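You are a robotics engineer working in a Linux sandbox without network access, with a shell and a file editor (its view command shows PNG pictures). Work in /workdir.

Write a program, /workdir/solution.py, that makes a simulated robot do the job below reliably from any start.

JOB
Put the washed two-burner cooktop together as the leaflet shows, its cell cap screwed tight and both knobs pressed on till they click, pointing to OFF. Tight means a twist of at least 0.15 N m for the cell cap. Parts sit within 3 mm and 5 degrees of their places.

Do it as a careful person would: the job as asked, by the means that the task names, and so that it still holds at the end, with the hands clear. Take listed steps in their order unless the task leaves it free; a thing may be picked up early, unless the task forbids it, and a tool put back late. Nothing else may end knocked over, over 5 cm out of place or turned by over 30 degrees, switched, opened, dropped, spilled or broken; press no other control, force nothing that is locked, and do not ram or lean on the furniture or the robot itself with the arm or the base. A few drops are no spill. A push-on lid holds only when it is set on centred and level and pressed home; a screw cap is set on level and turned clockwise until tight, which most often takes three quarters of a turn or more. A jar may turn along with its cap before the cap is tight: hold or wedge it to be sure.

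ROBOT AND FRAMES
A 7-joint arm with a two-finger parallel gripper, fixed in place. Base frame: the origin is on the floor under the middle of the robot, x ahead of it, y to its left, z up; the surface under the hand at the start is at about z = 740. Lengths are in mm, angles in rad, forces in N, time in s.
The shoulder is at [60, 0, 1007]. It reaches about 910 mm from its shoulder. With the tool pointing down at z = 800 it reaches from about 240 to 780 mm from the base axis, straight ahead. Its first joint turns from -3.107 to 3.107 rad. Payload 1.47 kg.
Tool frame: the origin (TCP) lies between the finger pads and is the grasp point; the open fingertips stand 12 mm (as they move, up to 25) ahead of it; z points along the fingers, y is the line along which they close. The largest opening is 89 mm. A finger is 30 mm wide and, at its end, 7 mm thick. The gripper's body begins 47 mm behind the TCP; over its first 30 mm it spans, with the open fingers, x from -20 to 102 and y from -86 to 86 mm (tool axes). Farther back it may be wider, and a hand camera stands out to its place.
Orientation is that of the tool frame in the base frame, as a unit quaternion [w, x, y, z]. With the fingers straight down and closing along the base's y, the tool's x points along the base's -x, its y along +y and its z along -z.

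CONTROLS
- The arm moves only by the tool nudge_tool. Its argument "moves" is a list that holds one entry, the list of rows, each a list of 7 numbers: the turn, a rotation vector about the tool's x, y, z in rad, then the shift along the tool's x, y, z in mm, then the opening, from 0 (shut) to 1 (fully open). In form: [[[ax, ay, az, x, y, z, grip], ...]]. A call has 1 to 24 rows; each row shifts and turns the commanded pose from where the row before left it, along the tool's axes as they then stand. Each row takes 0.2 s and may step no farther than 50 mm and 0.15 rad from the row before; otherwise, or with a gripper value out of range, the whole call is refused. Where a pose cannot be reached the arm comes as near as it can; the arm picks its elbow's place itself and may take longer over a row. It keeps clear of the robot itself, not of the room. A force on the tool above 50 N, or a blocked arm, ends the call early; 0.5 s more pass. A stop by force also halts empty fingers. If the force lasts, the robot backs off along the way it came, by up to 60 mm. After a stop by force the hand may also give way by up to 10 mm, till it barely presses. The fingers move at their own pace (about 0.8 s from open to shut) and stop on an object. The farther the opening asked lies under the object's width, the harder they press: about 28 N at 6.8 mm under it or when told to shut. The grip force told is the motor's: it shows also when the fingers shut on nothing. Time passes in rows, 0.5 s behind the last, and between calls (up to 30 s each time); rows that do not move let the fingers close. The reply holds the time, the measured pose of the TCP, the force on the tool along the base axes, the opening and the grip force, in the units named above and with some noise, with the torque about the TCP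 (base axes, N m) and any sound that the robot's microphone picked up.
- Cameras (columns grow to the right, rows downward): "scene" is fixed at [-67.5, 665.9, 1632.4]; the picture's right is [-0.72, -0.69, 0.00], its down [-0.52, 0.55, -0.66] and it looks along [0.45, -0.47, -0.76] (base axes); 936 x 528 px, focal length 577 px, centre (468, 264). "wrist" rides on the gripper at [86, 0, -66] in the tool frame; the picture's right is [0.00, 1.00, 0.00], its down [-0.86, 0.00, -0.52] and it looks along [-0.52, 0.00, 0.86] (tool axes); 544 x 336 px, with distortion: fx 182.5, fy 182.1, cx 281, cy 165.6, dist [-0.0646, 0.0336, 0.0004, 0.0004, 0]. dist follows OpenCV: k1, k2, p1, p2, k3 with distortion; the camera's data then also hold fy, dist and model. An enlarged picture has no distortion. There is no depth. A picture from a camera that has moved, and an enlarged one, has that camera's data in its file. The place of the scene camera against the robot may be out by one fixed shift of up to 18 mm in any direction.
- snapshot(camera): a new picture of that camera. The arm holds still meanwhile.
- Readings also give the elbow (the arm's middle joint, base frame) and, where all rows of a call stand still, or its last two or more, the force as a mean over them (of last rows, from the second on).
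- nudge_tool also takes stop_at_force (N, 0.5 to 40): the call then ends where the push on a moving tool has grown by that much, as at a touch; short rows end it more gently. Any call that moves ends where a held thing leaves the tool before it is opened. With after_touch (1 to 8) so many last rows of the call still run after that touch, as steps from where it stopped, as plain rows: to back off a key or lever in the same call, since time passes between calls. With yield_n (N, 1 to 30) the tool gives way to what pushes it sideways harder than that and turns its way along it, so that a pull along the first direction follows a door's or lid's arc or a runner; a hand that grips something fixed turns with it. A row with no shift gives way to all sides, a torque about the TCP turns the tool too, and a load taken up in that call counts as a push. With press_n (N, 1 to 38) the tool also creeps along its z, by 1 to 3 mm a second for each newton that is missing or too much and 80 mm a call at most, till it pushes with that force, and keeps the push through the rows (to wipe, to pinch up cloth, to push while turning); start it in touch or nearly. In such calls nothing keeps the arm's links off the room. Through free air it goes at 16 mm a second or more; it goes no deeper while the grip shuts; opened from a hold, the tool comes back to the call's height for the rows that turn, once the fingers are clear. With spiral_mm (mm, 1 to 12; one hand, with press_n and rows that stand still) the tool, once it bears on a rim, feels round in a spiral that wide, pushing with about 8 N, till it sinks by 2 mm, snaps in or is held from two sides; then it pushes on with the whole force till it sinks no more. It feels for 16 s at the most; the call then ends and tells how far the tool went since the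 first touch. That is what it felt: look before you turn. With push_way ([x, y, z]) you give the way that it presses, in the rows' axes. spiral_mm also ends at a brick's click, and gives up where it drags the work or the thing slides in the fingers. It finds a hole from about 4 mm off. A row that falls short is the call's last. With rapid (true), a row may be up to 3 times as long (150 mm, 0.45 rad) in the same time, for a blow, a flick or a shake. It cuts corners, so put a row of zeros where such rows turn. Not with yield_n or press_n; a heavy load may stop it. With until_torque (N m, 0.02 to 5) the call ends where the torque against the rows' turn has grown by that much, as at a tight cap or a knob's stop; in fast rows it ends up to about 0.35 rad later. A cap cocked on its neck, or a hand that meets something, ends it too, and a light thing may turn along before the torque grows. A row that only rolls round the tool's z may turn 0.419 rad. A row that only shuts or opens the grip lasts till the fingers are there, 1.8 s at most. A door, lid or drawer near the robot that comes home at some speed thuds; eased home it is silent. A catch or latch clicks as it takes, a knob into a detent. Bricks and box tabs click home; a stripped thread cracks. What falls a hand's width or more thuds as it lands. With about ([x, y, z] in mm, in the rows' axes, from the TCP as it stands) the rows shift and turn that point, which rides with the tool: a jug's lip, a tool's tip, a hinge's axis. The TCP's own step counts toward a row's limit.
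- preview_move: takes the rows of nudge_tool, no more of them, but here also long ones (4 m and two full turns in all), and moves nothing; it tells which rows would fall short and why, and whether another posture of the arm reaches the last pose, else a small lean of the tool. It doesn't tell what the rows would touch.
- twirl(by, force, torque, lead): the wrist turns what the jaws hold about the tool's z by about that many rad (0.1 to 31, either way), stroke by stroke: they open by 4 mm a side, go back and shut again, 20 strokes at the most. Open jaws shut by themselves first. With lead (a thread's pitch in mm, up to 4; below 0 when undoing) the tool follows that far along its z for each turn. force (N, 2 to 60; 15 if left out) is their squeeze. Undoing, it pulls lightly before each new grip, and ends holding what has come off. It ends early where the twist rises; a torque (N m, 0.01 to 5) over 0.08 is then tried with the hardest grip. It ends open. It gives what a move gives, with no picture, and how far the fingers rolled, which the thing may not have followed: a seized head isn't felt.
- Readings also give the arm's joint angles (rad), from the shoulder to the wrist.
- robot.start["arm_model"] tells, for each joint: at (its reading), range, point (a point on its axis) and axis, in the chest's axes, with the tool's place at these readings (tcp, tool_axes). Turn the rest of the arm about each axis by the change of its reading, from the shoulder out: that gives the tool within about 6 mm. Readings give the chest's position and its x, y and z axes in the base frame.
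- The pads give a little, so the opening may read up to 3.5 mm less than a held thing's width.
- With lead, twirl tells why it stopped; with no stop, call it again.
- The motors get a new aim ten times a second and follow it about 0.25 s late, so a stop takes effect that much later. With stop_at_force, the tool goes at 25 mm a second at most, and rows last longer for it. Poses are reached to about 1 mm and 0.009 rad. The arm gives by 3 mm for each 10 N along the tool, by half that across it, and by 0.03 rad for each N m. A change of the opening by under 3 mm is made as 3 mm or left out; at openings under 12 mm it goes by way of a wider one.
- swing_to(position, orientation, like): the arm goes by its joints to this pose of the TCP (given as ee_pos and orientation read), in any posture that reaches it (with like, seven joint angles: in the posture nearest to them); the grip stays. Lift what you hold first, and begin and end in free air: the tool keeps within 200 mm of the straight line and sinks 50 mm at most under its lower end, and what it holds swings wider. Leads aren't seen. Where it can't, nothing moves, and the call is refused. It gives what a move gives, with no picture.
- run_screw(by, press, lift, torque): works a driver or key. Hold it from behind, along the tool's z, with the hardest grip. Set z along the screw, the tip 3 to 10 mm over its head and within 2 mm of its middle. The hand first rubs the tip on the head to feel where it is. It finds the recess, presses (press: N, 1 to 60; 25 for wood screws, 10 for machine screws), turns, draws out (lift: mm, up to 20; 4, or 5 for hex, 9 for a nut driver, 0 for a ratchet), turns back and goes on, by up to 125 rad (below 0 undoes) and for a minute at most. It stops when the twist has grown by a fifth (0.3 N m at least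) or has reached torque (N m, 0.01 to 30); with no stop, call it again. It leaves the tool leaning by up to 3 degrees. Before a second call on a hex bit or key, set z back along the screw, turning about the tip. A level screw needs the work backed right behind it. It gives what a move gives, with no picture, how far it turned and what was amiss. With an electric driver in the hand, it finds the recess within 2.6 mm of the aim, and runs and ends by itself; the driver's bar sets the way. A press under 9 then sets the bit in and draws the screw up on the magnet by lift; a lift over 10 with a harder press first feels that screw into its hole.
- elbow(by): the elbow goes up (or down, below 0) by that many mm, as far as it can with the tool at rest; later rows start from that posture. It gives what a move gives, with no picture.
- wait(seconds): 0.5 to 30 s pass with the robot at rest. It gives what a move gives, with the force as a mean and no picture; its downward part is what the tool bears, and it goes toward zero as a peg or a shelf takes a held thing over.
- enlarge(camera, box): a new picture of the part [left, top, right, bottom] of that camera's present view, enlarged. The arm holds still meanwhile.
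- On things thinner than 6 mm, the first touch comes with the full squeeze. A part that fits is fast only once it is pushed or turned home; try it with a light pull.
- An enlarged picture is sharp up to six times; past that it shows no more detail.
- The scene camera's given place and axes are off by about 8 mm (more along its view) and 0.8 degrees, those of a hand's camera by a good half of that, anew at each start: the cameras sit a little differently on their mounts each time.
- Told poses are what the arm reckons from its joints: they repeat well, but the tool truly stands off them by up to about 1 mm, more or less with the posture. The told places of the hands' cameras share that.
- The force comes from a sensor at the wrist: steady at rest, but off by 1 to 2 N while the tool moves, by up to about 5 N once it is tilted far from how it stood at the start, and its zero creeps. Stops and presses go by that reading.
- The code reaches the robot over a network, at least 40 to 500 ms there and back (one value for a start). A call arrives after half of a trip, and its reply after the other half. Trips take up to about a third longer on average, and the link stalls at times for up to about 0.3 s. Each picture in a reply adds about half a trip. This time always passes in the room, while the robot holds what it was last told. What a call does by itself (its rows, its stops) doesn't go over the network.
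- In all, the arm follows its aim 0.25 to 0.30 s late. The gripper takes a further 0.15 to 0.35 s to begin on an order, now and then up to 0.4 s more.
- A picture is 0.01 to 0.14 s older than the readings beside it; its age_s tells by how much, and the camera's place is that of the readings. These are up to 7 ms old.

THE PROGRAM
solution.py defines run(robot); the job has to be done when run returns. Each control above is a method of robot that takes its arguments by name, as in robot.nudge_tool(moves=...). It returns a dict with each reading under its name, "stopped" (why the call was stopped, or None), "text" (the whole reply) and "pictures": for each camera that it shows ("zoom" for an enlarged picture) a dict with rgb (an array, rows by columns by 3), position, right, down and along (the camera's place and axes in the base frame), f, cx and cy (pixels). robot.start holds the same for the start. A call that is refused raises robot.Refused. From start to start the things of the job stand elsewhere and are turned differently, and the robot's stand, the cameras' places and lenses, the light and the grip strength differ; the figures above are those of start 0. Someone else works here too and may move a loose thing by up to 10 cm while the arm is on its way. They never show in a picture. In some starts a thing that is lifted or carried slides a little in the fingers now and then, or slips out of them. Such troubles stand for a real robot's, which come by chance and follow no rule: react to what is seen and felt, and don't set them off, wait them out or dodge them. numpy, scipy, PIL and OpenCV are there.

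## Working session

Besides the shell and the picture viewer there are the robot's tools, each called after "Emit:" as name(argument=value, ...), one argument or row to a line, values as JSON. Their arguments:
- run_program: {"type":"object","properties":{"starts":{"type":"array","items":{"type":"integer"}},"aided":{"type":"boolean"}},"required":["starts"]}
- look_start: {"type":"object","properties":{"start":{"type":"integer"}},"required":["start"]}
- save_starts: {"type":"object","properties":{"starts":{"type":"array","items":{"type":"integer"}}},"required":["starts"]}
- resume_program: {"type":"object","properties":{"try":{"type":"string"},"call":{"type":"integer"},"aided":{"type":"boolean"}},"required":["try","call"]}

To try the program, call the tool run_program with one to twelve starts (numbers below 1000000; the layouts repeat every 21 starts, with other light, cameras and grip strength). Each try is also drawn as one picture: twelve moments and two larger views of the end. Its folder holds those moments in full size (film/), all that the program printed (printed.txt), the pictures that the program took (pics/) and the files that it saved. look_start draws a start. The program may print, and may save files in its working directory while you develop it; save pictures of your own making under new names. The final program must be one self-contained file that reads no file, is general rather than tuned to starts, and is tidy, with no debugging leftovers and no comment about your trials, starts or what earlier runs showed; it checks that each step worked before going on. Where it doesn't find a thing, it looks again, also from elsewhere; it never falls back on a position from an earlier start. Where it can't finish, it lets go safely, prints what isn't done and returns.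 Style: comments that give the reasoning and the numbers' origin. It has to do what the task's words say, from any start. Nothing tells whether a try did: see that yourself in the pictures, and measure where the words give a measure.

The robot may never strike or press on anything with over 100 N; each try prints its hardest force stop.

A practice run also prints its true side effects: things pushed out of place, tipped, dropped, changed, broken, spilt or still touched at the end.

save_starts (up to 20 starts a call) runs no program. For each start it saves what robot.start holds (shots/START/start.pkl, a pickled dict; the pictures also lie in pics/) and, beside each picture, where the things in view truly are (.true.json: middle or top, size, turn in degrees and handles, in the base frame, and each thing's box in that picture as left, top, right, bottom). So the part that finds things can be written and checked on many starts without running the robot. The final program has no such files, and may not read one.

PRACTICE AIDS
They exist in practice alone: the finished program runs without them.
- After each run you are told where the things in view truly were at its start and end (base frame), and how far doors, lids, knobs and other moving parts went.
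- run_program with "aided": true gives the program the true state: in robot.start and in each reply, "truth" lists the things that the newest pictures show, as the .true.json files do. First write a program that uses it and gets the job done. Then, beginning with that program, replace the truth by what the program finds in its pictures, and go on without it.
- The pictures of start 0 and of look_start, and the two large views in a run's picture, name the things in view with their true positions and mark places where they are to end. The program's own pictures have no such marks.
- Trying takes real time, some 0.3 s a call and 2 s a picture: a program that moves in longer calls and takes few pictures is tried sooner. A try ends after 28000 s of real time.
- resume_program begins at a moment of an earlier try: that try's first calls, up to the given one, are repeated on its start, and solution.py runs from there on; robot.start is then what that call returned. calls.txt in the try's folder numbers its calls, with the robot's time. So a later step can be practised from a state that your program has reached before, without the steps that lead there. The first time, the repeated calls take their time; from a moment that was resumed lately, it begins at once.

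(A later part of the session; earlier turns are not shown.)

```bash
cd /workdir && python3 - <<'EOF'
import glob,json
from PIL import Image, ImageDraw
for r in ('034_start52','041_start73','041_start70'):
    L=[l.split() for l in open(f'runs/{r}/calls.txt')]
    sw=[i for i,l in enumerate(L) if l[3]=='swing_to']
    print(r,[(L[i][0],L[i][1]) for i in sw])
EOF
ls runs/041_start73/pics/*.png | sed 's/.*\///; s/_zoom.png//' | tr '\n' ' '; echo; ls runs/034_start52/pics/*.png | sed 's/.*\///; s/_zoom.png//' | tr '\n' ' '
```

```text
034_start52 [('1', '3.8'), ('150', '403.1'), ('197', '497.1')]
041_start73 [('1', '3.9'), ('148', '371.7'), ('369', '793.2')]
041_start70 [('1', '3.7'), ('112', '264.5')]
000_scene.png 000_wrist.png 003 008 009 014 019 024 029 030 035 040 045 050 054 057 061 064 068 071 075 078 082 085 089 098 101 118 125 130 134 147 157 167 172 180 184 191 196 199 209 219 227 230 241 247 252 256 265 272 277 280 290 295 302 309 312 322 331 336 339 349 356 361 364 374 380 383 387 394 399 402 414 419 425 429 433 437 442 446 456 465 470 474 483 491 497 500 510 516 522 525 530 537 548 551 562 571 576 579 584 589 601 604 614 622 626 630 634 638 643 647 651 
000_scene.png 000_wrist.png 003 007 012 013 018 023 028 033 034 039 044 049 054 058 061 065 068 072 076 080 083 087 090 094 103 106 121 129 134 138 152 162 172 177 185 189 196 203 207 221 231 240 243 254 261 266 269 279 285 290 293 303 313 320 323 333 342 347 350 360 369 375 378 387 394 397 401 407 413 416 425 435 440 443 455 463 466 470 474 480 486 489 502 510 515 518 523 531 541 544 555 565 570 573 578 583 596 599 608 616 620 624 628 633 637 641 645 
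```

```bash
cd /workdir && cmp solution.py /tmp/final_B.py && echo same && python3 -c "import ast;ast.parse(open('solution.py').read());print('parses')" && wc -l solution.py && grep -n -i -E "open\(|pickle|truth|imwrite|\.save\(|DEV" solution.py | head; ls runs | tail -14
```

```text
same
parses
1907 solution.py
039_start48
040_start48
041_start63
041_start64
041_start65
041_start66
041_start67
041_start68
041_start69
041_start70
041_start71
041_start72
041_start73
041_start74
```

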